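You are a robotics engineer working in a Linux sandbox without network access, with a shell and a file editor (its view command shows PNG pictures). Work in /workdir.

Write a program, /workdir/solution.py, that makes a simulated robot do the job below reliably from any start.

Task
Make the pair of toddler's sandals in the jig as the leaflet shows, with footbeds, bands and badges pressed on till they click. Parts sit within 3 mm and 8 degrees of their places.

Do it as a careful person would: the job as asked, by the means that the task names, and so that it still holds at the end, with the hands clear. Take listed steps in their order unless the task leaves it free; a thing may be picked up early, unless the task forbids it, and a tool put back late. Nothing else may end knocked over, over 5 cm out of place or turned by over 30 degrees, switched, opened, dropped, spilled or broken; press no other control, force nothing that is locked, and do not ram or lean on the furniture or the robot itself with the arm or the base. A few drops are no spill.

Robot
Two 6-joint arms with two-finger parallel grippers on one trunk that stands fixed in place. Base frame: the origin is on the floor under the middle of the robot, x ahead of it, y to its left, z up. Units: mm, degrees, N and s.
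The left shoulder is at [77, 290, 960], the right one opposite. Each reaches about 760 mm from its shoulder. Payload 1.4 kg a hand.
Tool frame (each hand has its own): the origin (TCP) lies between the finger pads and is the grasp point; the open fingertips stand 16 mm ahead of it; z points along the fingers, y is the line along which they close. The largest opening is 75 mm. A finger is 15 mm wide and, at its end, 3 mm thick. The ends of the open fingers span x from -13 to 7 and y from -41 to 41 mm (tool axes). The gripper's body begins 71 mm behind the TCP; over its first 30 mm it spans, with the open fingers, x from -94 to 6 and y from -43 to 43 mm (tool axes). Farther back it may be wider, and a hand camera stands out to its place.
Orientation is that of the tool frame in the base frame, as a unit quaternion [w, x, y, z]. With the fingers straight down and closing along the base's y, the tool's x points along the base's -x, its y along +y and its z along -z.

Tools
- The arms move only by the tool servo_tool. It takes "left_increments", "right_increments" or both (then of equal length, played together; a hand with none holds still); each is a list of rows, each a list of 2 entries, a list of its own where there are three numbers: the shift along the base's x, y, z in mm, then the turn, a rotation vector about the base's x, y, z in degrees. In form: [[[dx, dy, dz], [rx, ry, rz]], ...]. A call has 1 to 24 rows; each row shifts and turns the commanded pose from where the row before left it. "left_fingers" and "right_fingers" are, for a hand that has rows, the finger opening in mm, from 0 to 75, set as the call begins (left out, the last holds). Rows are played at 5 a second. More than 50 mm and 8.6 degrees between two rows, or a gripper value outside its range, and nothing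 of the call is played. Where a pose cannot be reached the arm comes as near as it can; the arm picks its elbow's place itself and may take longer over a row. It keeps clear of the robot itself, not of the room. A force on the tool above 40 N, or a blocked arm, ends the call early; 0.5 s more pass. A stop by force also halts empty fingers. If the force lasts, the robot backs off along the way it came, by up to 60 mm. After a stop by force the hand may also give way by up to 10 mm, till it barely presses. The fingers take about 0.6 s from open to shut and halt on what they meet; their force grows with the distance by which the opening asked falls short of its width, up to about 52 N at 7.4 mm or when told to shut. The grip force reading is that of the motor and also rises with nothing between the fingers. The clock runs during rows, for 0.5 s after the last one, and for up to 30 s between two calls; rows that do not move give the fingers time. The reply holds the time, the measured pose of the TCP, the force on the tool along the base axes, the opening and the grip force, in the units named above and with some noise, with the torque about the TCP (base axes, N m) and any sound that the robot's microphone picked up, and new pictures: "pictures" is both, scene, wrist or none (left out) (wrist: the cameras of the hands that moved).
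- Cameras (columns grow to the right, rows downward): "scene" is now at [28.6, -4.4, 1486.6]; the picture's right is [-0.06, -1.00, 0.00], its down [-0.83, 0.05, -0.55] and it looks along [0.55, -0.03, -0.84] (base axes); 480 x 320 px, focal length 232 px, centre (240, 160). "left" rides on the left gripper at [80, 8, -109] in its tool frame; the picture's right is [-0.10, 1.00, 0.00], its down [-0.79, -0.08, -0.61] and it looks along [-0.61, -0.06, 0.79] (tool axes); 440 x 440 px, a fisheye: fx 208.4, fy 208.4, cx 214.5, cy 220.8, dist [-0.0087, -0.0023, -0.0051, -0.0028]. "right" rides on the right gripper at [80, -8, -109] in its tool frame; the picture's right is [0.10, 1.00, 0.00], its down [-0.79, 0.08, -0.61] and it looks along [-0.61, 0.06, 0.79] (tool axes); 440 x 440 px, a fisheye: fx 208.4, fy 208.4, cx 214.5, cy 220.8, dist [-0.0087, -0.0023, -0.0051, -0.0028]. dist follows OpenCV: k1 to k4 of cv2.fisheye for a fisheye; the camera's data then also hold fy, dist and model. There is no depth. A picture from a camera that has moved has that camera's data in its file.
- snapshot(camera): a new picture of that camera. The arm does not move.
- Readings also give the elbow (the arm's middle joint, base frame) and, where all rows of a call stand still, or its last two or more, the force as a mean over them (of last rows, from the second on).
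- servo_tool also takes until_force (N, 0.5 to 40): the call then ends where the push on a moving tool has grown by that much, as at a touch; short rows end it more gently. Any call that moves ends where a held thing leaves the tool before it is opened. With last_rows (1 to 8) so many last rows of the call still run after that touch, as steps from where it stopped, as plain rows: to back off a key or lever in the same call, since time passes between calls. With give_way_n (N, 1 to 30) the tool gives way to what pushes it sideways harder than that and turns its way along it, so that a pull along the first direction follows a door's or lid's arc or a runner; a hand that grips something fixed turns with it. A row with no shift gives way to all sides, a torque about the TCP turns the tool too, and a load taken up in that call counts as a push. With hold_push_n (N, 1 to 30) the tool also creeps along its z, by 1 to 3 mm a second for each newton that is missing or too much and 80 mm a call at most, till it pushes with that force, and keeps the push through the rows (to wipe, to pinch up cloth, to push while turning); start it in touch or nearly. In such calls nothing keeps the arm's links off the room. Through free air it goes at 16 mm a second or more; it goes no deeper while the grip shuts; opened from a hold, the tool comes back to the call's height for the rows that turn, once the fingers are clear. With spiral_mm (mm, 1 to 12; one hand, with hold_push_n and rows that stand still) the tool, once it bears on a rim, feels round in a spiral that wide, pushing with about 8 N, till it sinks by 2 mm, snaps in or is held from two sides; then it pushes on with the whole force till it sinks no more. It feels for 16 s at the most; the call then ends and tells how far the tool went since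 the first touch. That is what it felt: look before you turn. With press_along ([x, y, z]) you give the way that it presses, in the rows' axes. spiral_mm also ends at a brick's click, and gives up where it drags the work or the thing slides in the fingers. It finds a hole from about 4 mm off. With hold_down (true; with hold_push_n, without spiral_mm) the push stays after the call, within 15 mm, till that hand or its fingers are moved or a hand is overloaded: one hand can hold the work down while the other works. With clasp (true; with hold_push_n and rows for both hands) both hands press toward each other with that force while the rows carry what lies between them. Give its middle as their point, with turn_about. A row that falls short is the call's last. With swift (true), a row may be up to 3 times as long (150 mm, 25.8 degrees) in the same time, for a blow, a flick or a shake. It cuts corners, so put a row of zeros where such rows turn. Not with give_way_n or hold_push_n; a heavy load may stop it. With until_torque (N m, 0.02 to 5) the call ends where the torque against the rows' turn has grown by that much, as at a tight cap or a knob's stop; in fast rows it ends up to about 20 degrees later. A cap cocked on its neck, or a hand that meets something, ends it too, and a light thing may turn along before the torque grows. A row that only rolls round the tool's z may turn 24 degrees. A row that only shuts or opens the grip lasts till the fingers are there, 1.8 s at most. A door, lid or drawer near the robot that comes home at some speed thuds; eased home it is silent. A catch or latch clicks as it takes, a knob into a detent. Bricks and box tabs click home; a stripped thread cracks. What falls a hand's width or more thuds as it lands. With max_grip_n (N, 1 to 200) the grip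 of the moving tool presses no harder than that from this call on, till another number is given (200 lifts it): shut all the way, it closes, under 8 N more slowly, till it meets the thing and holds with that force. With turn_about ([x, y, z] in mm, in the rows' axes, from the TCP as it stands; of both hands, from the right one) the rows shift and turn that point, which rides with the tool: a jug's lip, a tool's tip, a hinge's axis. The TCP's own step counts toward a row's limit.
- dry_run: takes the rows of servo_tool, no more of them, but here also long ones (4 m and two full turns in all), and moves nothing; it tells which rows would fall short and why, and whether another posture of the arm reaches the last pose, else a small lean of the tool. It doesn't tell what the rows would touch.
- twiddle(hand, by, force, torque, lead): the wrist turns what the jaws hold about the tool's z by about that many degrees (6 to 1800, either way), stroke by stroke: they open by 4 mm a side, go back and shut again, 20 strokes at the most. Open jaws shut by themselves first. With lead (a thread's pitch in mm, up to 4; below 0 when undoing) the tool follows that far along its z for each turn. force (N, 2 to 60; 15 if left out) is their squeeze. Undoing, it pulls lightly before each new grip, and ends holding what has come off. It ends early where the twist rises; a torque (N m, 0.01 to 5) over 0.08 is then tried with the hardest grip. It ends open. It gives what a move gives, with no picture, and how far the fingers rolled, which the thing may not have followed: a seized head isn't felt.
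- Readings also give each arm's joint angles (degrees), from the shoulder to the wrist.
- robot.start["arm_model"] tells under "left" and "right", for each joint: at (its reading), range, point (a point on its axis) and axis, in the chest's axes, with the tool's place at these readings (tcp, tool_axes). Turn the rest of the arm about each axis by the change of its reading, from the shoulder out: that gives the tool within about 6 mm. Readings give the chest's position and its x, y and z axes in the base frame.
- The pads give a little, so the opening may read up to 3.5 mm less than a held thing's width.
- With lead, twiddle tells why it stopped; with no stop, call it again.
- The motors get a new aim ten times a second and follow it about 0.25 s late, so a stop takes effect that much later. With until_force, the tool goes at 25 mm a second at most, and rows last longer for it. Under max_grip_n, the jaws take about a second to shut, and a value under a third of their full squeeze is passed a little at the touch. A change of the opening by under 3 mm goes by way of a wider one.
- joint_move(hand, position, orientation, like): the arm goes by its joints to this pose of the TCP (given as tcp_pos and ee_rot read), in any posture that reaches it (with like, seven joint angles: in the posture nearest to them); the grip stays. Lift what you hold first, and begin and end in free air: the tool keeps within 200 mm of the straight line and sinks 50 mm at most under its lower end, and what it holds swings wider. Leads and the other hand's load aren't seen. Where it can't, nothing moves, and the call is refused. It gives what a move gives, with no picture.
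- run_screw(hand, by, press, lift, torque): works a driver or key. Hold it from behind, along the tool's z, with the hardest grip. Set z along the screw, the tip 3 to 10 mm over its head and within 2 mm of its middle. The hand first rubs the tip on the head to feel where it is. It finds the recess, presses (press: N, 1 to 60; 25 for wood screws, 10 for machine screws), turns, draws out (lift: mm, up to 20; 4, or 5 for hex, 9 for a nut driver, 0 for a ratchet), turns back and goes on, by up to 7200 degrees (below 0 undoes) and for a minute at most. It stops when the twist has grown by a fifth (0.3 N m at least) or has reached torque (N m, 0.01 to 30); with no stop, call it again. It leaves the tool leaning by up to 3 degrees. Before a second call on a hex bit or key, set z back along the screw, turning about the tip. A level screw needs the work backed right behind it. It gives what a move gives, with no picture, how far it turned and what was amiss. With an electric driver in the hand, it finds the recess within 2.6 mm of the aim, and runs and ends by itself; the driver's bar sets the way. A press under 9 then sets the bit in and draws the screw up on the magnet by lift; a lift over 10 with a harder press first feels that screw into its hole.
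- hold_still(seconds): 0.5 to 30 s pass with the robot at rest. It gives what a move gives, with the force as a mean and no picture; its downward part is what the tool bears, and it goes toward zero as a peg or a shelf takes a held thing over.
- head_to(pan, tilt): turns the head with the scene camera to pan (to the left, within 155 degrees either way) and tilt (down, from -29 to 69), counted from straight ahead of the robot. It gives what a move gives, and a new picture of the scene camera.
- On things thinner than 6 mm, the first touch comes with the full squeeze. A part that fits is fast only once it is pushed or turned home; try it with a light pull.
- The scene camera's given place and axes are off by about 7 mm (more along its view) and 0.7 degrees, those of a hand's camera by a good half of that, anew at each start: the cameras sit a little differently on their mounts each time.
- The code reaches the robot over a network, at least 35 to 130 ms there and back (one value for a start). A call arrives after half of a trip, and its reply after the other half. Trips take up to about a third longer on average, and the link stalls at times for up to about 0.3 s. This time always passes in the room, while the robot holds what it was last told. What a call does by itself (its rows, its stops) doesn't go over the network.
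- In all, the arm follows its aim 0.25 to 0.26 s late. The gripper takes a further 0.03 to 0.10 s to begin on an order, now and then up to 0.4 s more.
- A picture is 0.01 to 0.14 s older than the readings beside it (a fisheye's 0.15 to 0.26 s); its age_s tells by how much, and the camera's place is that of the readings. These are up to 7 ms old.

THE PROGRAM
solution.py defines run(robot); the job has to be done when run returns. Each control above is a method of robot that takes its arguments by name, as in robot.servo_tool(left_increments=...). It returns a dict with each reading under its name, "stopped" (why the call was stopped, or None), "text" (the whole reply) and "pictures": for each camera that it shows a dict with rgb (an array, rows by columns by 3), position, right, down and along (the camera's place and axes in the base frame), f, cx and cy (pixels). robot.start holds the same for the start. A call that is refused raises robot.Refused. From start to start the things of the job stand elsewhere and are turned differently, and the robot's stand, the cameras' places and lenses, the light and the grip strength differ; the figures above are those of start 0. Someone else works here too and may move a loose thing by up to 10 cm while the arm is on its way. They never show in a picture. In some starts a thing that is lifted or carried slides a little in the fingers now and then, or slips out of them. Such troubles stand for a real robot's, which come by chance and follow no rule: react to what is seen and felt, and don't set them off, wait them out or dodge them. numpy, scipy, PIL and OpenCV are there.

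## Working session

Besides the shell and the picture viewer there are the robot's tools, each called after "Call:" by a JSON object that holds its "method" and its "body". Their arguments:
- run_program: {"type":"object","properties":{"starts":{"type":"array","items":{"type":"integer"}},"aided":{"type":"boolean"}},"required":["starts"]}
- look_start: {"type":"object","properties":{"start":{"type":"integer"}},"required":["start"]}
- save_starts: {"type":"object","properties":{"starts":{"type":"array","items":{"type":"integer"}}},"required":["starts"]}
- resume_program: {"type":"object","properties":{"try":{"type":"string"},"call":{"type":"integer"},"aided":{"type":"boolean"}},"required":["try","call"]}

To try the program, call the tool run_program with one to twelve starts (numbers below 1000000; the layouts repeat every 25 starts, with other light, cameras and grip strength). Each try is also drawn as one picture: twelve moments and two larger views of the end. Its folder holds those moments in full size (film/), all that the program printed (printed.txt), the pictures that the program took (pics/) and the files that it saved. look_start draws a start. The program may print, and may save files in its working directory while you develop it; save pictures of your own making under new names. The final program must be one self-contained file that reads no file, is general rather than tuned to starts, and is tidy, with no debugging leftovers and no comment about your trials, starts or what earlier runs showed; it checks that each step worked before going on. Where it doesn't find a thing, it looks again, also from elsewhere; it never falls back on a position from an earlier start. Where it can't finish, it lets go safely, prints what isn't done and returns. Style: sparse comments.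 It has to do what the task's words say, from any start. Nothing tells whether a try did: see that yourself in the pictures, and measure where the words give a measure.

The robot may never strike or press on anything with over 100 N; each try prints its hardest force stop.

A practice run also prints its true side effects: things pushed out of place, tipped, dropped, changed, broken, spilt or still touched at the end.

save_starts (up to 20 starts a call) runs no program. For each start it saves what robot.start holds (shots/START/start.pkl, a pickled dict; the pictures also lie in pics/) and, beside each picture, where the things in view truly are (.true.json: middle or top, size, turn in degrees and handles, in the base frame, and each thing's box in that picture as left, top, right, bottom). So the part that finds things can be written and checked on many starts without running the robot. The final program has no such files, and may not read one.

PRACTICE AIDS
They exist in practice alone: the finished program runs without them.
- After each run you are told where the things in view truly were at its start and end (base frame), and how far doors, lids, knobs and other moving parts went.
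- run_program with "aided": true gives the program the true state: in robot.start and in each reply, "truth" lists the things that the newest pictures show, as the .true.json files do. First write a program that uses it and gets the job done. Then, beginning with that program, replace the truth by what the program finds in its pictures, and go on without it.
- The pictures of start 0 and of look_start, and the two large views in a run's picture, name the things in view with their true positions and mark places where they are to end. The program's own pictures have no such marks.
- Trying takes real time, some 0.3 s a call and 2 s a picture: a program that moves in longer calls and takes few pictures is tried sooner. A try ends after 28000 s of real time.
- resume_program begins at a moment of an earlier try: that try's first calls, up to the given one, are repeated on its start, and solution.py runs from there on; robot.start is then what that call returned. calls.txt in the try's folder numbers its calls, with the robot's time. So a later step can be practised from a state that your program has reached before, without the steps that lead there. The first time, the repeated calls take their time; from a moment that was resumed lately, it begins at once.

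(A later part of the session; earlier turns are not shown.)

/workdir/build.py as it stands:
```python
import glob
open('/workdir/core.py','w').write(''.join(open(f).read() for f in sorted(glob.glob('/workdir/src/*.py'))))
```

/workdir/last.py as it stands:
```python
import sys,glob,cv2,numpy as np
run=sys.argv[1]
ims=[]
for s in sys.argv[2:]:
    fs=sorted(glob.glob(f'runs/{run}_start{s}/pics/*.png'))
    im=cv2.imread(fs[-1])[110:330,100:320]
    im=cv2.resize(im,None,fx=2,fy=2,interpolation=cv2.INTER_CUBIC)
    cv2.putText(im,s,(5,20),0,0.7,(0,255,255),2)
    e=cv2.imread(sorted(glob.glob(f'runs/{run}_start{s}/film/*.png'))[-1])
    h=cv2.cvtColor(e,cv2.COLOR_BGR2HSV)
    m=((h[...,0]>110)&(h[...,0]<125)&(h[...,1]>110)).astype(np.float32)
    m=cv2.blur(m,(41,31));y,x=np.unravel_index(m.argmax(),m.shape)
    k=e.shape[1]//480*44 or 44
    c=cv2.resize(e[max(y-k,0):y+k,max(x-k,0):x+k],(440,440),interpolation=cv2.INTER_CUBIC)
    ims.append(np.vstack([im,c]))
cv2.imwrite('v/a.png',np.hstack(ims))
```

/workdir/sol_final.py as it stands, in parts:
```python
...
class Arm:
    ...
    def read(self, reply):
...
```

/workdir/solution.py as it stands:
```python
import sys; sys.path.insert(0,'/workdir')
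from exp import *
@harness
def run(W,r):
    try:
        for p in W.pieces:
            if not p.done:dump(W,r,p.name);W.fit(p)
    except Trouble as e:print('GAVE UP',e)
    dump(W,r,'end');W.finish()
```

Call:
{"method": "run_program", "body": {"starts": [371,373,357,382,374,376,377,359,367,378,398,396], "aided": true}}

```text
start 371: the program ran to its end; ended at 827 s after 465 calls; force stops 0; side effects: none; picture: runs/046_start371/film.png
truly, at the start (base frame, mm): left sandal sole middle [521.0, 233.0, 752.0], turned -92.0 degrees; heel cushion middle [585.0, 383.0, 748.0], turned -151.0 degrees; squeaker middle [590.0, 430.0, 748.0], turned 5.0 degrees; light module middle [358.0, 312.0, 748.0], turned 113.0 degrees; right sandal sole middle [514.0, -124.0, 752.0], turned 67.0 degrees; heel cushion middle [554.0, -436.0, 748.0], turned 78.0 degrees; squeaker middle [298.0, -87.0, 748.0], turned -119.0 degrees; light module middle [309.0, -241.0, 748.0], turned 54.0 degrees; left sandal footbed middle [474.0, 394.0, 747.0], turned -163.0 degrees; orange low sandal band middle [332.0, 143.0, 763.0], turned 66.0 degrees; teal high sandal band middle [313.0, 478.0, 769.0], turned 160.0 degrees; yellow star badge middle [315.0, 19.0, 759.0], turned -90.0 degrees; right sandal footbed middle [507.0, -280.0, 747.0], turned -88.0 degrees; teal low sandal band middle [346.0, -318.0, 763.0], turned 27.0 degrees; purple flower badge middle [315.0, 80.0, 759.0], turned -90.0 degrees; leaflet middle [757.0, 90.0, 873.0], turned -93.0 degrees
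truly, at the end (base frame, mm): left sandal sole middle [492.0, 111.0, 764.0], turned -90.0 degrees; right sandal sole middle [491.0, -12.0, 764.0], turned -90.0 degrees; left sandal footbed middle [492.0, 111.0, 777.0], turned -90.0 degrees; orange low sandal band middle [527.0, 112.0, 796.0], turned 90.0 degrees; teal high sandal band middle [483.0, 111.0, 802.0], turned 90.0 degrees; yellow star badge middle [483.0, 110.0, 832.0], turned -90.0 degrees; right sandal footbed middle [491.0, -12.0, 777.0], turned -90.0 degrees; teal low sandal band middle [526.0, -12.0, 796.0], turned 90.0 degrees; orange high sandal band middle [482.0, -12.0, 802.0], turned 90.0 degrees; purple flower badge middle [482.0, -12.0, 832.0], turned -88.0 degrees; sealer handle middle [330.0, -500.0, 751.0], turned -90.0 degrees; timer module middle [327.0, -600.0, 757.0], turned -90.0 degrees; clamp strip middle [490.0, -525.0, 753.0], turned 0.0 degrees; clamp strip middle [490.0, -477.0, 753.0], turned 0.0 degrees; glass cloth cover middle [490.0, -595.0, 749.0], turned 0.0 degrees; spare sealer arm middle [300.0, -862.0, 776.0], turned -90.0 degrees

start 373: the program ran to its end; ended at 776 s after 425 calls; force stops 0; side effects: none; picture: runs/046_start373/film.png
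truly, at the start (base frame, mm): left sandal sole middle [490.0, 135.0, 752.0], turned -95.0 degrees; heel cushion middle [565.0, 418.0, 748.0], turned -164.0 degrees; squeaker middle [358.0, 262.0, 748.0], turned 48.0 degrees; light module middle [436.0, 302.0, 748.0], turned 69.0 degrees; right sandal sole middle [506.0, -249.0, 752.0], turned -85.0 degrees; heel cushion middle [308.0, -319.0, 748.0], turned -45.0 degrees; squeaker middle [478.0, -433.0, 748.0], turned 151.0 degrees; light module middle [552.0, -476.0, 748.0], turned 124.0 degrees; left sandal footbed middle [573.0, 289.0, 747.0], turned 98.0 degrees; orange low sandal band middle [333.0, 121.0, 763.0], turned -30.0 degrees; teal high sandal band middle [291.0, 283.0, 769.0], turned 66.0 degrees; yellow star badge middle [315.0, -81.0, 759.0], turned -90.0 degrees; right sandal footbed middle [510.0, -363.0, 747.0], turned -88.0 degrees; teal low sandal band middle [333.0, -246.0, 763.0], turned -74.0 degrees; orange high sandal band middle [369.0, -405.0, 769.0], turned -138.0 degrees; purple flower badge middle [315.0, -20.0, 759.0], turned -90.0 degrees
truly, at the end (base frame, mm): left sandal sole middle [492.0, 12.0, 764.0], turned -90.0 degrees; right sandal sole middle [491.0, -112.0, 764.0], turned -90.0 degrees; left sandal footbed middle [492.0, 12.0, 777.0], turned -90.0 degrees; orange low sandal band middle [526.0, 12.0, 796.0], turned 90.0 degrees; teal high sandal band middle [482.0, 12.0, 802.0], turned 90.0 degrees; yellow star badge middle [483.0, 11.0, 832.0], turned -88.0 degrees; right sandal footbed middle [491.0, -112.0, 777.0], turned -90.0 degrees; teal low sandal band middle [526.0, -112.0, 796.0], turned -90.0 degrees; orange high sandal band middle [482.0, -112.0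, 802.0], turned -90.0 degrees; purple flower badge middle [482.0, -112.0, 832.0], turned -89.0 degrees; sealer handle middle [330.0, -600.0, 751.0], turned -90.0 degrees; timer module middle [327.0, -700.0, 757.0], turned -90.0 degrees; clamp strip middle [490.0, -577.0, 753.0], turned 0.0 degrees; clamp strip middle [490.0, -625.0, 753.0], turned 0.0 degrees; glass cloth cover middle [490.0, -695.0, 749.0], turned 0.0 degrees

start 357: the program ran to its end; ended at 898 s after 471 calls; force stops 0; side effects: none; picture: runs/046_start357/film.png
truly, at the start (base frame, mm): left sandal sole middle [206.0, 135.0, 752.0], turned 8.0 degrees; heel cushion middle [255.0, 284.0, 748.0], turned -93.0 degrees; squeaker middle [416.0, 252.0, 748.0], turned -61.0 degrees; light module middle [344.0, 71.0, 748.0], turned -38.0 degrees; right sandal sole middle [345.0, -291.0, 752.0], turned 97.0 degrees; heel cushion middle [489.0, -499.0, 748.0], turned -88.0 degrees; squeaker middle [584.0, -438.0, 748.0], turned -9.0 degrees; light module middle [533.0, -353.0, 748.0], turned -83.0 degrees; left sandal footbed middle [388.0, 155.0, 747.0], turned 98.0 degrees; orange low sandal band middle [537.0, -57.0, 763.0], turned 83.0 degrees; teal high sandal band middle [240.0, 355.0, 769.0], turned 124.0 degrees; yellow star badge middle [215.0, -131.0, 759.0], turned -90.0 degrees; right sandal footbed middle [342.0, -428.0, 747.0], turned -84.0 degrees; teal low sandal band middle [223.0, -542.0, 763.0], turned 139.0 degrees; orange high sandal band middle [202.0, -267.0, 769.0], turned -59.0 degrees; purple flower badge middle [215.0, -70.0, 759.0], turned -90.0 degrees
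truly, at the end (base frame, mm): left sandal sole middle [391.0, -38.0, 764.0], turned -90.0 degrees; right sandal sole middle [391.0, -162.0, 764.0], turned -90.0 degrees; left sandal footbed middle [391.0, -38.0, 777.0], turned -89.0 degrees; orange low sandal band middle [425.0, -37.0, 796.0], turned 90.0 degrees; teal high sandal band middle [381.0, -38.0, 802.0], turned -89.0 degrees; yellow star badge middle [381.0, -39.0, 832.0], turned -89.0 degrees; right sandal footbed middle [391.0, -162.0, 777.0], turned -90.0 degrees; teal low sandal band middle [425.0, -162.0, 796.0], turned -90.0 degrees; orange high sandal band middle [381.0, -162.0, 802.0], turned -89.0 degrees; purple flower badge middle [381.0, -162.0, 832.0], turned -89.0 degrees; sealer handle middle [230.0, -650.0, 751.0], turned -90.0 degrees; clamp strip middle [390.0, -627.0, 753.0], turned 0.0 degrees; clamp strip middle [390.0, -675.0, 753.0], turned 0.0 degrees; timer module middle [227.0, -750.0, 757.0], turned -90.0 degrees; glass cloth cover middle [390.0, -745.0, 749.0], turned 0.0 degrees

start 382: the program ran to its end; ended at 961 s after 493 calls; force stops 0; side effects: none; picture: runs/046_start382/film.png
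truly, at the start (base frame, mm): left sandal sole middle [206.0, 135.0, 752.0], turned 8.0 degrees; heel cushion middle [255.0, 284.0, 748.0], turned -93.0 degrees; squeaker middle [416.0, 252.0, 748.0], turned -61.0 degrees; light module middle [344.0, 71.0, 748.0], turned -38.0 degrees; right sandal sole middle [345.0, -291.0, 752.0], turned 97.0 degrees; heel cushion middle [489.0, -499.0, 748.0], turned -88.0 degrees; squeaker middle [584.0, -438.0, 748.0], turned -9.0 degrees; light module middle [533.0, -353.0, 748.0], turned -83.0 degrees; left sandal footbed middle [388.0, 155.0, 747.0], turned 98.0 degrees; orange low sandal band middle [537.0, -57.0, 763.0], turned 83.0 degrees; teal high sandal band middle [240.0, 355.0, 769.0], turned 124.0 degrees; yellow star badge middle [215.0, -131.0, 759.0], turned -90.0 degrees; right sandal footbed middle [342.0, -428.0, 747.0], turned -84.0 degrees; teal low sandal band middle [223.0, -542.0, 763.0], turned 139.0 degrees; orange high sandal band middle [202.0, -267.0, 769.0], turned -59.0 degrees; purple flower badge middle [215.0, -70.0, 759.0], turned -90.0 degrees
truly, at the end (base frame, mm): left sandal sole middle [391.0, -38.0, 764.0], turned -90.0 degrees; right sandal sole middle [392.0, -163.0, 764.0], turned -90.0 degrees; left sandal footbed middle [391.0, -38.0, 777.0], turned -90.0 degrees; orange low sandal band middle [426.0, -38.0, 796.0], turned 90.0 degrees; teal high sandal band middle [382.0, -38.0, 802.0], turned -91.0 degrees; yellow star badge middle [382.0, -39.0, 832.0], turned -89.0 degrees; right sandal footbed middle [392.0, -163.0, 777.0], turned -90.0 degrees; teal low sandal band middle [426.0, -163.0, 796.0], turned -91.0 degrees; orange high sandal band middle [382.0, -163.0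, 802.0], turned -91.0 degrees; purple flower badge middle [382.0, -163.0, 832.0], turned -92.0 degrees; sealer handle middle [230.0, -650.0, 751.0], turned -90.0 degrees; clamp strip middle [390.0, -627.0, 753.0], turned 0.0 degrees; timer module middle [227.0, -750.0, 757.0], turned -90.0 degrees; clamp strip middle [390.0, -675.0, 753.0], turned 0.0 degrees; glass cloth cover middle [390.0, -745.0, 749.0], turned 0.0 degrees

start 374: the program ran to its end; ended at 1139 s after 575 calls; force stops 0; side effects: none; picture: runs/046_start374/film.png
truly, at the start (base frame, mm): left sandal sole middle [555.0, 141.0, 752.0], turned -81.0 degrees; squeaker middle [486.0, 229.0, 748.0], turned -3.0 degrees; light module middle [449.0, 389.0, 748.0], turned -120.0 degrees; right sandal sole middle [621.0, -214.0, 752.0], turned 102.0 degrees; heel cushion middle [453.0, -452.0, 748.0], turned -1.0 degrees; squeaker middle [400.0, -330.0, 748.0], turned -119.0 degrees; light module middle [388.0, -475.0, 748.0], turned 144.0 degrees; left sandal footbed middle [606.0, 288.0, 747.0], turned -72.0 degrees; orange low sandal band middle [401.0, 197.0, 763.0], turned 111.0 degrees; teal high sandal band middle [574.0, 427.0, 769.0], turned -142.0 degrees; yellow star badge middle [415.0, -81.0, 759.0], turned -90.0 degrees; right sandal footbed middle [598.0, -417.0, 747.0], turned -164.0 degrees; teal low sandal band middle [407.0, -201.0, 763.0], turned -146.0 degrees; orange high sandal band middle [736.0, -431.0, 769.0], turned -44.0 degrees; purple flower badge middle [415.0, -20.0, 759.0], turned -90.0 degrees
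truly, at the end (base frame, mm): left sandal sole middle [591.0, 11.0, 764.0], turned -90.0 degrees; right sandal sole middle [591.0, -112.0, 764.0], turned -90.0 degrees; left sandal footbed middle [591.0, 11.0, 777.0], turned -90.0 degrees; orange low sandal band middle [626.0, 11.0, 796.0], turned 90.0 degrees; teal high sandal band middle [582.0, 11.0, 802.0], turned 90.0 degrees; yellow star badge middle [582.0, 10.0, 832.0], turned -89.0 degrees; right sandal footbed middle [591.0, -112.0, 777.0], turned -90.0 degrees; teal low sandal band middle [625.0, -112.0, 796.0], turned -90.0 degrees; orange high sandal band middle [581.0, -112.0, 802.0], turned -90.0 degrees; purple flower badge middle [581.0, -112.0, 832.0], turned -90.0 degrees; sealer handle middle [430.0, -600.0, 751.0], turned -90.0 degrees; timer module middle [427.0, -700.0, 757.0], turned -90.0 degrees; clamp strip middle [590.0, -577.0, 753.0], turned 0.0 degrees

start 376: the program ran to its end; ended at 911 s after 518 calls; force stops 0; side effects: none; picture: runs/046_start376/film.png
truly, at the start (base frame, mm): left sandal sole middle [513.0, 429.0, 752.0], turned 102.0 degrees; heel cushion middle [443.0, 563.0, 748.0], turned 20.0 degrees; squeaker middle [637.0, 397.0, 748.0], turned -105.0 degrees; light module middle [679.0, 683.0, 748.0], turned 120.0 degrees; right sandal sole middle [504.0, 45.0, 752.0], turned -90.0 degrees; heel cushion middle [389.0, -223.0, 748.0], turned 87.0 degrees; squeaker middle [588.0, 118.0, 748.0], turned -4.0 degrees; light module middle [361.0, 35.0, 748.0], turned -86.0 degrees; left sandal footbed middle [600.0, 555.0, 747.0], turned -86.0 degrees; orange low sandal band middle [315.0, 561.0, 763.0], turned 150.0 degrees; teal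 high sandal band middle [293.0, 390.0, 769.0], turned -54.0 degrees; yellow star badge middle [315.0, 219.0, 759.0], turned -90.0 degrees; right sandal footbed middle [408.0, -87.0, 747.0], turned -102.0 degrees; teal low sandal band middle [325.0, 116.0, 763.0], turned -51.0 degrees; orange high sandal band middle [650.0, -54.0, 769.0], turned -56.0 degrees; purple flower badge middle [315.0, 280.0, 759.0], turned -90.0 degrees
truly, at the end (base frame, mm): left sandal sole middle [492.0, 311.0, 764.0], turned -90.0 degrees; right sandal sole middle [492.0, 188.0, 764.0], turned -90.0 degrees; left sandal footbed middle [492.0, 311.0, 777.0], turned -90.0 degrees; orange low sandal band middle [526.0, 311.0, 796.0], turned 89.0 degrees; teal high sandal band middle [482.0, 311.0, 802.0], turned -91.0 degrees; yellow star badge middle [482.0, 310.0, 832.0], turned -90.0 degrees; right sandal footbed middle [492.0, 188.0, 777.0], turned -90.0 degrees; teal low sandal band middle [527.0, 188.0, 796.0], turned -90.0 degrees; orange high sandal band middle [483.0, 188.0, 802.0], turned -90.0 degrees; purple flower badge middle [483.0, 188.0, 832.0], turned -90.0 degrees; spare sealer arm middle [300.0, -662.0, 776.0], turned -90.0 degrees; timer module middle [327.0, -400.0, 757.0], turned -90.0 degrees; insulating bar middle [390.0, -660.0, 765.0], turned -90.0 degrees; sealer handle middle [330.0, -300.0, 751.0], turned -90.0 degrees; glass cloth cover middle [490.0, -395.0, 749.0], turned 0.0 degrees; clamp strip middle [490.0, -325.0, 753.0], turned 0.0 degrees

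start 377: the program ran to its end; ended at 963 s after 500 calls; force stops 0; side effects: none; picture: runs/046_start377/film.png
truly, at the start (base frame, mm): left sandal sole middle [468.0, 232.0, 752.0], turned -85.0 degrees; heel cushion middle [548.0, 502.0, 748.0], turned -72.0 degrees; squeaker middle [260.0, 288.0, 748.0], turned -100.0 degrees; light module middle [433.0, 500.0, 748.0], turned -66.0 degrees; right sandal sole middle [502.0, -167.0, 752.0], turned 64.0 degrees; heel cushion middle [248.0, -322.0, 748.0], turned 178.0 degrees; squeaker middle [265.0, -123.0, 748.0], turned 127.0 degrees; light module middle [288.0, -74.0, 748.0], turned -94.0 degrees; left sandal footbed middle [443.0, 390.0, 747.0], turned -106.0 degrees; orange low sandal band middle [315.0, 497.0, 763.0], turned -176.0 degrees; teal high sandal band middle [244.0, 342.0, 769.0], turned -11.0 degrees; yellow star badge middle [265.0, 19.0, 759.0], turned -90.0 degrees; right sandal footbed middle [527.0, -328.0, 747.0], turned 113.0 degrees; teal low sandal band middle [282.0, 205.0, 763.0], turned 15.0 degrees; orange high sandal band middle [267.0, -387.0, 769.0], turned -153.0 degrees; purple flower badge middle [265.0, 80.0, 759.0], turned -90.0 degrees
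truly, at the end (base frame, mm): left sandal sole middle [441.0, 111.0, 764.0], turned -90.0 degrees; right sandal sole middle [442.0, -12.0, 764.0], turned -90.0 degrees; left sandal footbed middle [441.0, 111.0, 777.0], turned -89.0 degrees; orange low sandal band middle [476.0, 112.0, 796.0], turned 91.0 degrees; teal high sandal band middle [432.0, 111.0, 802.0], turned -90.0 degrees; yellow star badge middle [432.0, 110.0, 832.0], turned -90.0 degrees; right sandal footbed middle [442.0, -12.0, 777.0], turned -90.0 degrees; teal low sandal band middle [477.0, -12.0, 796.0], turned 90.0 degrees; orange high sandal band middle [433.0, -12.0, 802.0], turned -90.0 degrees; purple flower badge middle [433.0, -12.0, 832.0], turned -89.0 degrees; sealer handle middle [280.0, -500.0, 751.0], turned -90.0 degrees; timer module middle [277.0, -600.0, 757.0], turned -90.0 degrees; clamp strip middle [440.0, -525.0, 753.0], turned 0.0 degrees; clamp strip middle [440.0, -477.0, 753.0], turned 0.0 degrees; glass cloth cover middle [440.0, -595.0, 749.0], turned 0.0 degrees; spare sealer arm middle [250.0, -862.0, 776.0], turned -90.0 degrees

start 359: the program ran to its end; ended at 829 s after 448 calls; force stops 0; side effects: none; picture: runs/046_start359/film.png
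truly, at the start (base frame, mm): left sandal sole middle [415.0, 137.0, 752.0], turned -94.0 degrees; heel cushion middle [246.0, 144.0, 748.0], turned 59.0 degrees; squeaker middle [297.0, -3.0, 748.0], turned 83.0 degrees; light module middle [285.0, 200.0, 748.0], turned 70.0 degrees; right sandal sole middle [415.0, -311.0, 752.0], turned 96.0 degrees; heel cushion middle [518.0, -520.0, 748.0], turned 138.0 degrees; squeaker middle [299.0, -248.0, 748.0], turned -153.0 degrees; light module middle [264.0, -197.0, 748.0], turned 156.0 degrees; left sandal footbed middle [620.0, 258.0, 747.0], turned -178.0 degrees; orange low sandal band middle [338.0, 324.0, 763.0], turned 104.0 degrees; teal high sandal band middle [419.0, 326.0, 769.0], turned 57.0 degrees; yellow star badge middle [265.0, -131.0, 759.0], turned -90.0 degrees; right sandal footbed middle [548.0, -438.0, 747.0], turned -93.0 degrees; teal low sandal band middle [241.0, -308.0, 763.0], turned 91.0 degrees; orange high sandal band middle [275.0, -432.0, 769.0], turned 138.0 degrees; purple flower badge middle [265.0, -70.0, 759.0], turned -90.0 degrees
truly, at the end (base frame, mm): left sandal sole middle [441.0, -38.0, 764.0], turned -89.0 degrees; right sandal sole middle [441.0, -161.0, 764.0], turned -90.0 degrees; left sandal footbed middle [441.0, -38.0, 777.0], turned -89.0 degrees; orange low sandal band middle [476.0, -37.0, 796.0], turned 91.0 degrees; teal high sandal band middle [432.0, -38.0, 802.0], turned 91.0 degrees; right sandal footbed middle [441.0, -161.0, 777.0], turned -90.0 degrees; teal low sandal band middle [476.0, -161.0, 796.0], turned -90.0 degrees; orange high sandal band middle [432.0, -161.0, 802.0], turned 90.0 degrees; purple flower badge middle [432.0, -161.0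, 832.0], turned -89.0 degrees; sealer handle middle [280.0, -650.0, 751.0], turned -90.0 degrees; timer module middle [277.0, -750.0, 757.0], turned -90.0 degrees; clamp strip middle [440.0, -627.0, 753.0], turned 0.0 degrees; clamp strip middle [440.0, -675.0, 753.0], turned 0.0 degrees; glass cloth cover middle [440.0, -745.0, 749.0], turned 0.0 degrees

start 367: the program ran to its end; ended at 821 s after 433 calls; force stops 0; side effects: none; picture: runs/046_start367/film.png
truly, at the start (base frame, mm): left sandal sole middle [459.0, 198.0, 752.0], turned 94.0 degrees; heel cushion middle [311.0, 355.0, 748.0], turned -1.0 degrees; squeaker middle [308.0, 450.0, 748.0], turned 80.0 degrees; light module middle [583.0, 452.0, 748.0], turned 88.0 degrees; right sandal sole middle [465.0, -201.0, 752.0], turned 83.0 degrees; heel cushion middle [469.0, -444.0, 748.0], turned 145.0 degrees; squeaker middle [307.0, -364.0, 748.0], turned 129.0 degrees; light module middle [602.0, -328.0, 748.0], turned 70.0 degrees; left sandal footbed middle [512.0, 324.0, 747.0], turned -105.0 degrees; orange low sandal band middle [288.0, 130.0, 763.0], turned -118.0 degrees; teal high sandal band middle [247.0, 263.0, 769.0], turned -84.0 degrees; yellow star badge middle [265.0, -31.0, 759.0], turned -90.0 degrees; right sandal footbed middle [450.0, -311.0, 747.0], turned -92.0 degrees; teal low sandal band middle [366.0, -457.0, 763.0], turned -96.0 degrees; orange high sandal band middle [657.0, -417.0, 769.0], turned 55.0 degrees; purple flower badge middle [265.0, 30.0, 759.0], turned -90.0 degrees
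truly, at the end (base frame, mm): left sandal sole middle [441.0, 62.0, 764.0], turned -90.0 degrees; right sandal sole middle [442.0, -62.0, 764.0], turned -90.0 degrees; left sandal footbed middle [441.0, 62.0, 777.0], turned -90.0 degrees; orange low sandal band middle [476.0, 62.0, 796.0], turned -90.0 degrees; teal high sandal band middle [432.0, 62.0, 802.0], turned -90.0 degrees; yellow star badge middle [432.0, 61.0, 832.0], turned -90.0 degrees; right sandal footbed middle [442.0, -62.0, 777.0], turned -90.0 degrees; teal low sandal band middle [477.0, -63.0, 796.0], turned -90.0 degrees; orange high sandal band middle [433.0, -62.0, 802.0], turned 90.0 degrees; purple flower badge middle [433.0, -62.0, 832.0], turned -89.0 degrees; sealer handle middle [280.0, -550.0, 751.0], turned -90.0 degrees; timer module middle [277.0, -650.0, 757.0], turned -90.0 degrees; clamp strip middle [440.0, -527.0, 753.0], turned 0.0 degrees; clamp strip middle [440.0, -575.0, 753.0], turned 0.0 degrees; glass cloth cover middle [440.0, -645.0, 749.0], turned 0.0 degrees

start 378: the program ran to its end; ended at 780 s after 438 calls; force stops 0; side effects: none; picture: runs/046_start378/film.png
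truly, at the start (base frame, mm): left sandal sole middle [493.0, 107.0, 752.0], turned 91.0 degrees; heel cushion middle [654.0, 280.0, 748.0], turned 176.0 degrees; squeaker middle [509.0, 358.0, 748.0], turned -180.0 degrees; light module middle [373.0, 282.0, 748.0], turned -67.0 degrees; right sandal sole middle [500.0, -294.0, 752.0], turned -83.0 degrees; heel cushion middle [283.0, -420.0, 748.0], turned 2.0 degrees; squeaker middle [356.0, -370.0, 748.0], turned -104.0 degrees; light module middle [350.0, -444.0, 748.0], turned -102.0 degrees; left sandal footbed middle [509.0, 225.0, 747.0], turned -96.0 degrees; orange low sandal band middle [295.0, 234.0, 763.0], turned -46.0 degrees; teal high sandal band middle [295.0, 368.0, 769.0], turned -20.0 degrees; yellow star badge middle [265.0, -131.0, 759.0], turned -90.0 degrees; right sandal footbed middle [522.0, -439.0, 747.0], turned -117.0 degrees; teal low sandal band middle [327.0, -285.0, 763.0], turned 139.0 degrees; orange high sandal band middle [238.0, -225.0, 769.0], turned -72.0 degrees; purple flower badge middle [265.0, -70.0, 759.0], turned -90.0 degrees
truly, at the end (base frame, mm): left sandal sole middle [442.0, -39.0, 764.0], turned -90.0 degrees; right sandal sole middle [441.0, -162.0, 764.0], turned -90.0 degrees; left sandal footbed middle [442.0, -39.0, 777.0], turned -90.0 degrees; orange low sandal band middle [476.0, -39.0, 796.0], turned -90.0 degrees; teal high sandal band middle [432.0, -39.0, 802.0], turned -90.0 degrees; right sandal footbed middle [441.0, -162.0, 777.0], turned -90.0 degrees; teal low sandal band middle [476.0, -161.0, 796.0], turned 90.0 degrees; orange high sandal band middle [432.0, -162.0, 802.0], turned -90.0 degrees; purple flower badge middle [432.0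, -162.0, 832.0], turned -88.0 degrees; sealer handle middle [280.0, -650.0, 751.0], turned -90.0 degrees; timer module middle [277.0, -750.0, 757.0], turned -90.0 degrees; clamp strip middle [440.0, -627.0, 753.0], turned 0.0 degrees; clamp strip middle [440.0, -675.0, 753.0], turned 0.0 degrees; glass cloth cover middle [440.0, -745.0, 749.0], turned 0.0 degrees

start 398: the program ran to its end; ended at 802 s after 446 calls; force stops 0; side effects: none; picture: runs/046_start398/film.png
truly, at the start (base frame, mm): left sandal sole middle [490.0, 135.0, 752.0], turned -95.0 degrees; heel cushion middle [565.0, 418.0, 748.0], turned -164.0 degrees; squeaker middle [358.0, 262.0, 748.0], turned 48.0 degrees; light module middle [436.0, 302.0, 748.0], turned 69.0 degrees; right sandal sole middle [506.0, -249.0, 752.0], turned -85.0 degrees; heel cushion middle [308.0, -319.0, 748.0], turned -45.0 degrees; squeaker middle [478.0, -433.0, 748.0], turned 151.0 degrees; light module middle [552.0, -476.0, 748.0], turned 124.0 degrees; left sandal footbed middle [573.0, 289.0, 747.0], turned 98.0 degrees; orange low sandal band middle [333.0, 121.0, 763.0], turned -30.0 degrees; teal high sandal band middle [291.0, 283.0, 769.0], turned 66.0 degrees; yellow star badge middle [315.0, -81.0, 759.0], turned -90.0 degrees; right sandal footbed middle [510.0, -363.0, 747.0], turned -88.0 degrees; teal low sandal band middle [333.0, -246.0, 763.0], turned -74.0 degrees; orange high sandal band middle [369.0, -405.0, 769.0], turned -138.0 degrees; purple flower badge middle [315.0, -20.0, 759.0], turned -90.0 degrees
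truly, at the end (base frame, mm): left sandal sole middle [491.0, 12.0, 764.0], turned -90.0 degrees; right sandal sole middle [492.0, -111.0, 764.0], turned -90.0 degrees; left sandal footbed middle [491.0, 12.0, 777.0], turned -89.0 degrees; orange low sandal band middle [526.0, 12.0, 796.0], turned 90.0 degrees; teal high sandal band middle [482.0, 12.0, 802.0], turned 90.0 degrees; yellow star badge middle [482.0, 10.0, 832.0], turned -88.0 degrees; right sandal footbed middle [492.0, -111.0, 777.0], turned -90.0 degrees; teal low sandal band middle [526.0, -111.0, 796.0], turned -89.0 degrees; orange high sandal band middle [482.0, -111.0, 802.0], turned -89.0 degrees; purple flower badge middle [482.0, -111.0, 832.0], turned -89.0 degrees; sealer handle middle [330.0, -600.0, 751.0], turned -90.0 degrees; timer module middle [327.0, -700.0, 757.0], turned -90.0 degrees; clamp strip middle [490.0, -577.0, 753.0], turned 0.0 degrees; clamp strip middle [490.0, -625.0, 753.0], turned 0.0 degrees; glass cloth cover middle [490.0, -695.0, 749.0], turned 0.0 degrees

start 396: the program ran to its end; ended at 815 s after 447 calls; force stops 0; side effects: none; picture: runs/046_start396/film.png
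truly, at the start (base frame, mm): left sandal sole middle [521.0, 233.0, 752.0], turned -92.0 degrees; heel cushion middle [585.0, 383.0, 748.0], turned -151.0 degrees; squeaker middle [590.0, 430.0, 748.0], turned 5.0 degrees; light module middle [358.0, 312.0, 748.0], turned 113.0 degrees; right sandal sole middle [514.0, -124.0, 752.0], turned 67.0 degrees; heel cushion middle [554.0, -436.0, 748.0], turned 78.0 degrees; squeaker middle [298.0, -87.0, 748.0], turned -119.0 degrees; light module middle [309.0, -241.0, 748.0], turned 54.0 degrees; left sandal footbed middle [474.0, 394.0, 747.0], turned -163.0 degrees; orange low sandal band middle [332.0, 143.0, 763.0], turned 66.0 degrees; teal high sandal band middle [313.0, 478.0, 769.0], turned 160.0 degrees; yellow star badge middle [315.0, 19.0, 759.0], turned -90.0 degrees; right sandal footbed middle [507.0, -280.0, 747.0], turned -88.0 degrees; teal low sandal band middle [346.0, -318.0, 763.0], turned 27.0 degrees; purple flower badge middle [315.0, 80.0, 759.0], turned -90.0 degrees
truly, at the end (base frame, mm): left sandal sole middle [492.0, 112.0, 764.0], turned -90.0 degrees; right sandal sole middle [491.0, -11.0, 764.0], turned -90.0 degrees; left sandal footbed middle [492.0, 112.0, 777.0], turned -90.0 degrees; orange low sandal band middle [527.0, 112.0, 796.0], turned 90.0 degrees; teal high sandal band middle [483.0, 112.0, 802.0], turned 90.0 degrees; yellow star badge middle [483.0, 111.0, 832.0], turned -90.0 degrees; right sandal footbed middle [491.0, -11.0, 777.0], turned -90.0 degrees; teal low sandal band middle [526.0, -12.0, 796.0], turned 90.0 degrees; orange high sandal band middle [482.0, -11.0, 802.0], turned -90.0 degrees; purple flower badge middle [482.0, -11.0, 832.0],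 turned -89.0 degrees; sealer handle middle [330.0, -500.0, 751.0], turned -90.0 degrees; timer module middle [327.0, -600.0, 757.0], turned -90.0 degrees; clamp strip middle [490.0, -477.0, 753.0], turned 0.0 degrees; clamp strip middle [490.0, -525.0, 753.0], turned 0.0 degrees; glass cloth cover middle [490.0, -595.0, 749.0], turned 0.0 degrees
```

```bash
cd /workdir; cat final.py; python3 final.py; wc sol_final.py; cp sol_final.py sol_final_047.py; cp sol_final.py solution.py; grep -n "say\b" solution.py | head; awk 'length>120' solution.py | wc -l; python3 -c "import ast;ast.parse(open('solution.py').read())"
```

```text
import re,ast,subprocess
subprocess.run(['python3','/workdir/build.py'])
s=open('/workdir/core.py').read()
s=s[:s.index('\n\ndef say(')]
s=''.join(l for l in s.splitlines(True) if not l.lstrip().startswith('say('))
assert 'say(' not in s
t=ast.parse(s)
names=[n.id for n in ast.walk(t) if isinstance(n,ast.Name)]+[n.attr for n in ast.walk(t) if isinstance(n,ast.Attribute)]
loads={n.id for n in ast.walk(t) if isinstance(n,ast.Name) and isinstance(n.ctx,ast.Load)}|{n.attr for n in ast.walk(t) if isinstance(n,ast.Attribute) and isinstance(n.ctx,ast.Load)}
print('unused',sorted(set(names)-loads),[n.name for n in ast.walk(t) if isinstance(n,(ast.FunctionDef,ast.ClassDef)) and n.name not in loads])
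for f in ast.walk(t):
    if isinstance(f,ast.FunctionDef):
        l={n.id for n in ast.walk(f) if isinstance(n,ast.Name) and isinstance(n.ctx,ast.Load)}
        u=({a.arg for a in f.args.args}|{n.id for n in ast.walk(f) if isinstance(n,ast.Name)})-l-{'self','_'}
        if u:print(f.name,u)
print('long',[(i+1,len(l)) for i,l in enumerate(s.splitlines()) if len(l)>132],len(s.splitlines()))
open('/workdir/sol_final.py','w').write(s)
unused ['_'] ['run']
long [(1181, 135)] 2082
  2082  13242 105529 sol_final.py
30
```

```bash
cd /workdir; python3 last.py 046 359 378; ls runs | grep 046; tail -5 runs/046_start359/out.txt runs/046_start378/out.txt
```

```text
046_start357
046_start359
046_start367
046_start371
046_start373
046_start374
046_start376
046_start377
046_start378
046_start382
046_start396
046_start398tail: option used in invalid context -- 5
```

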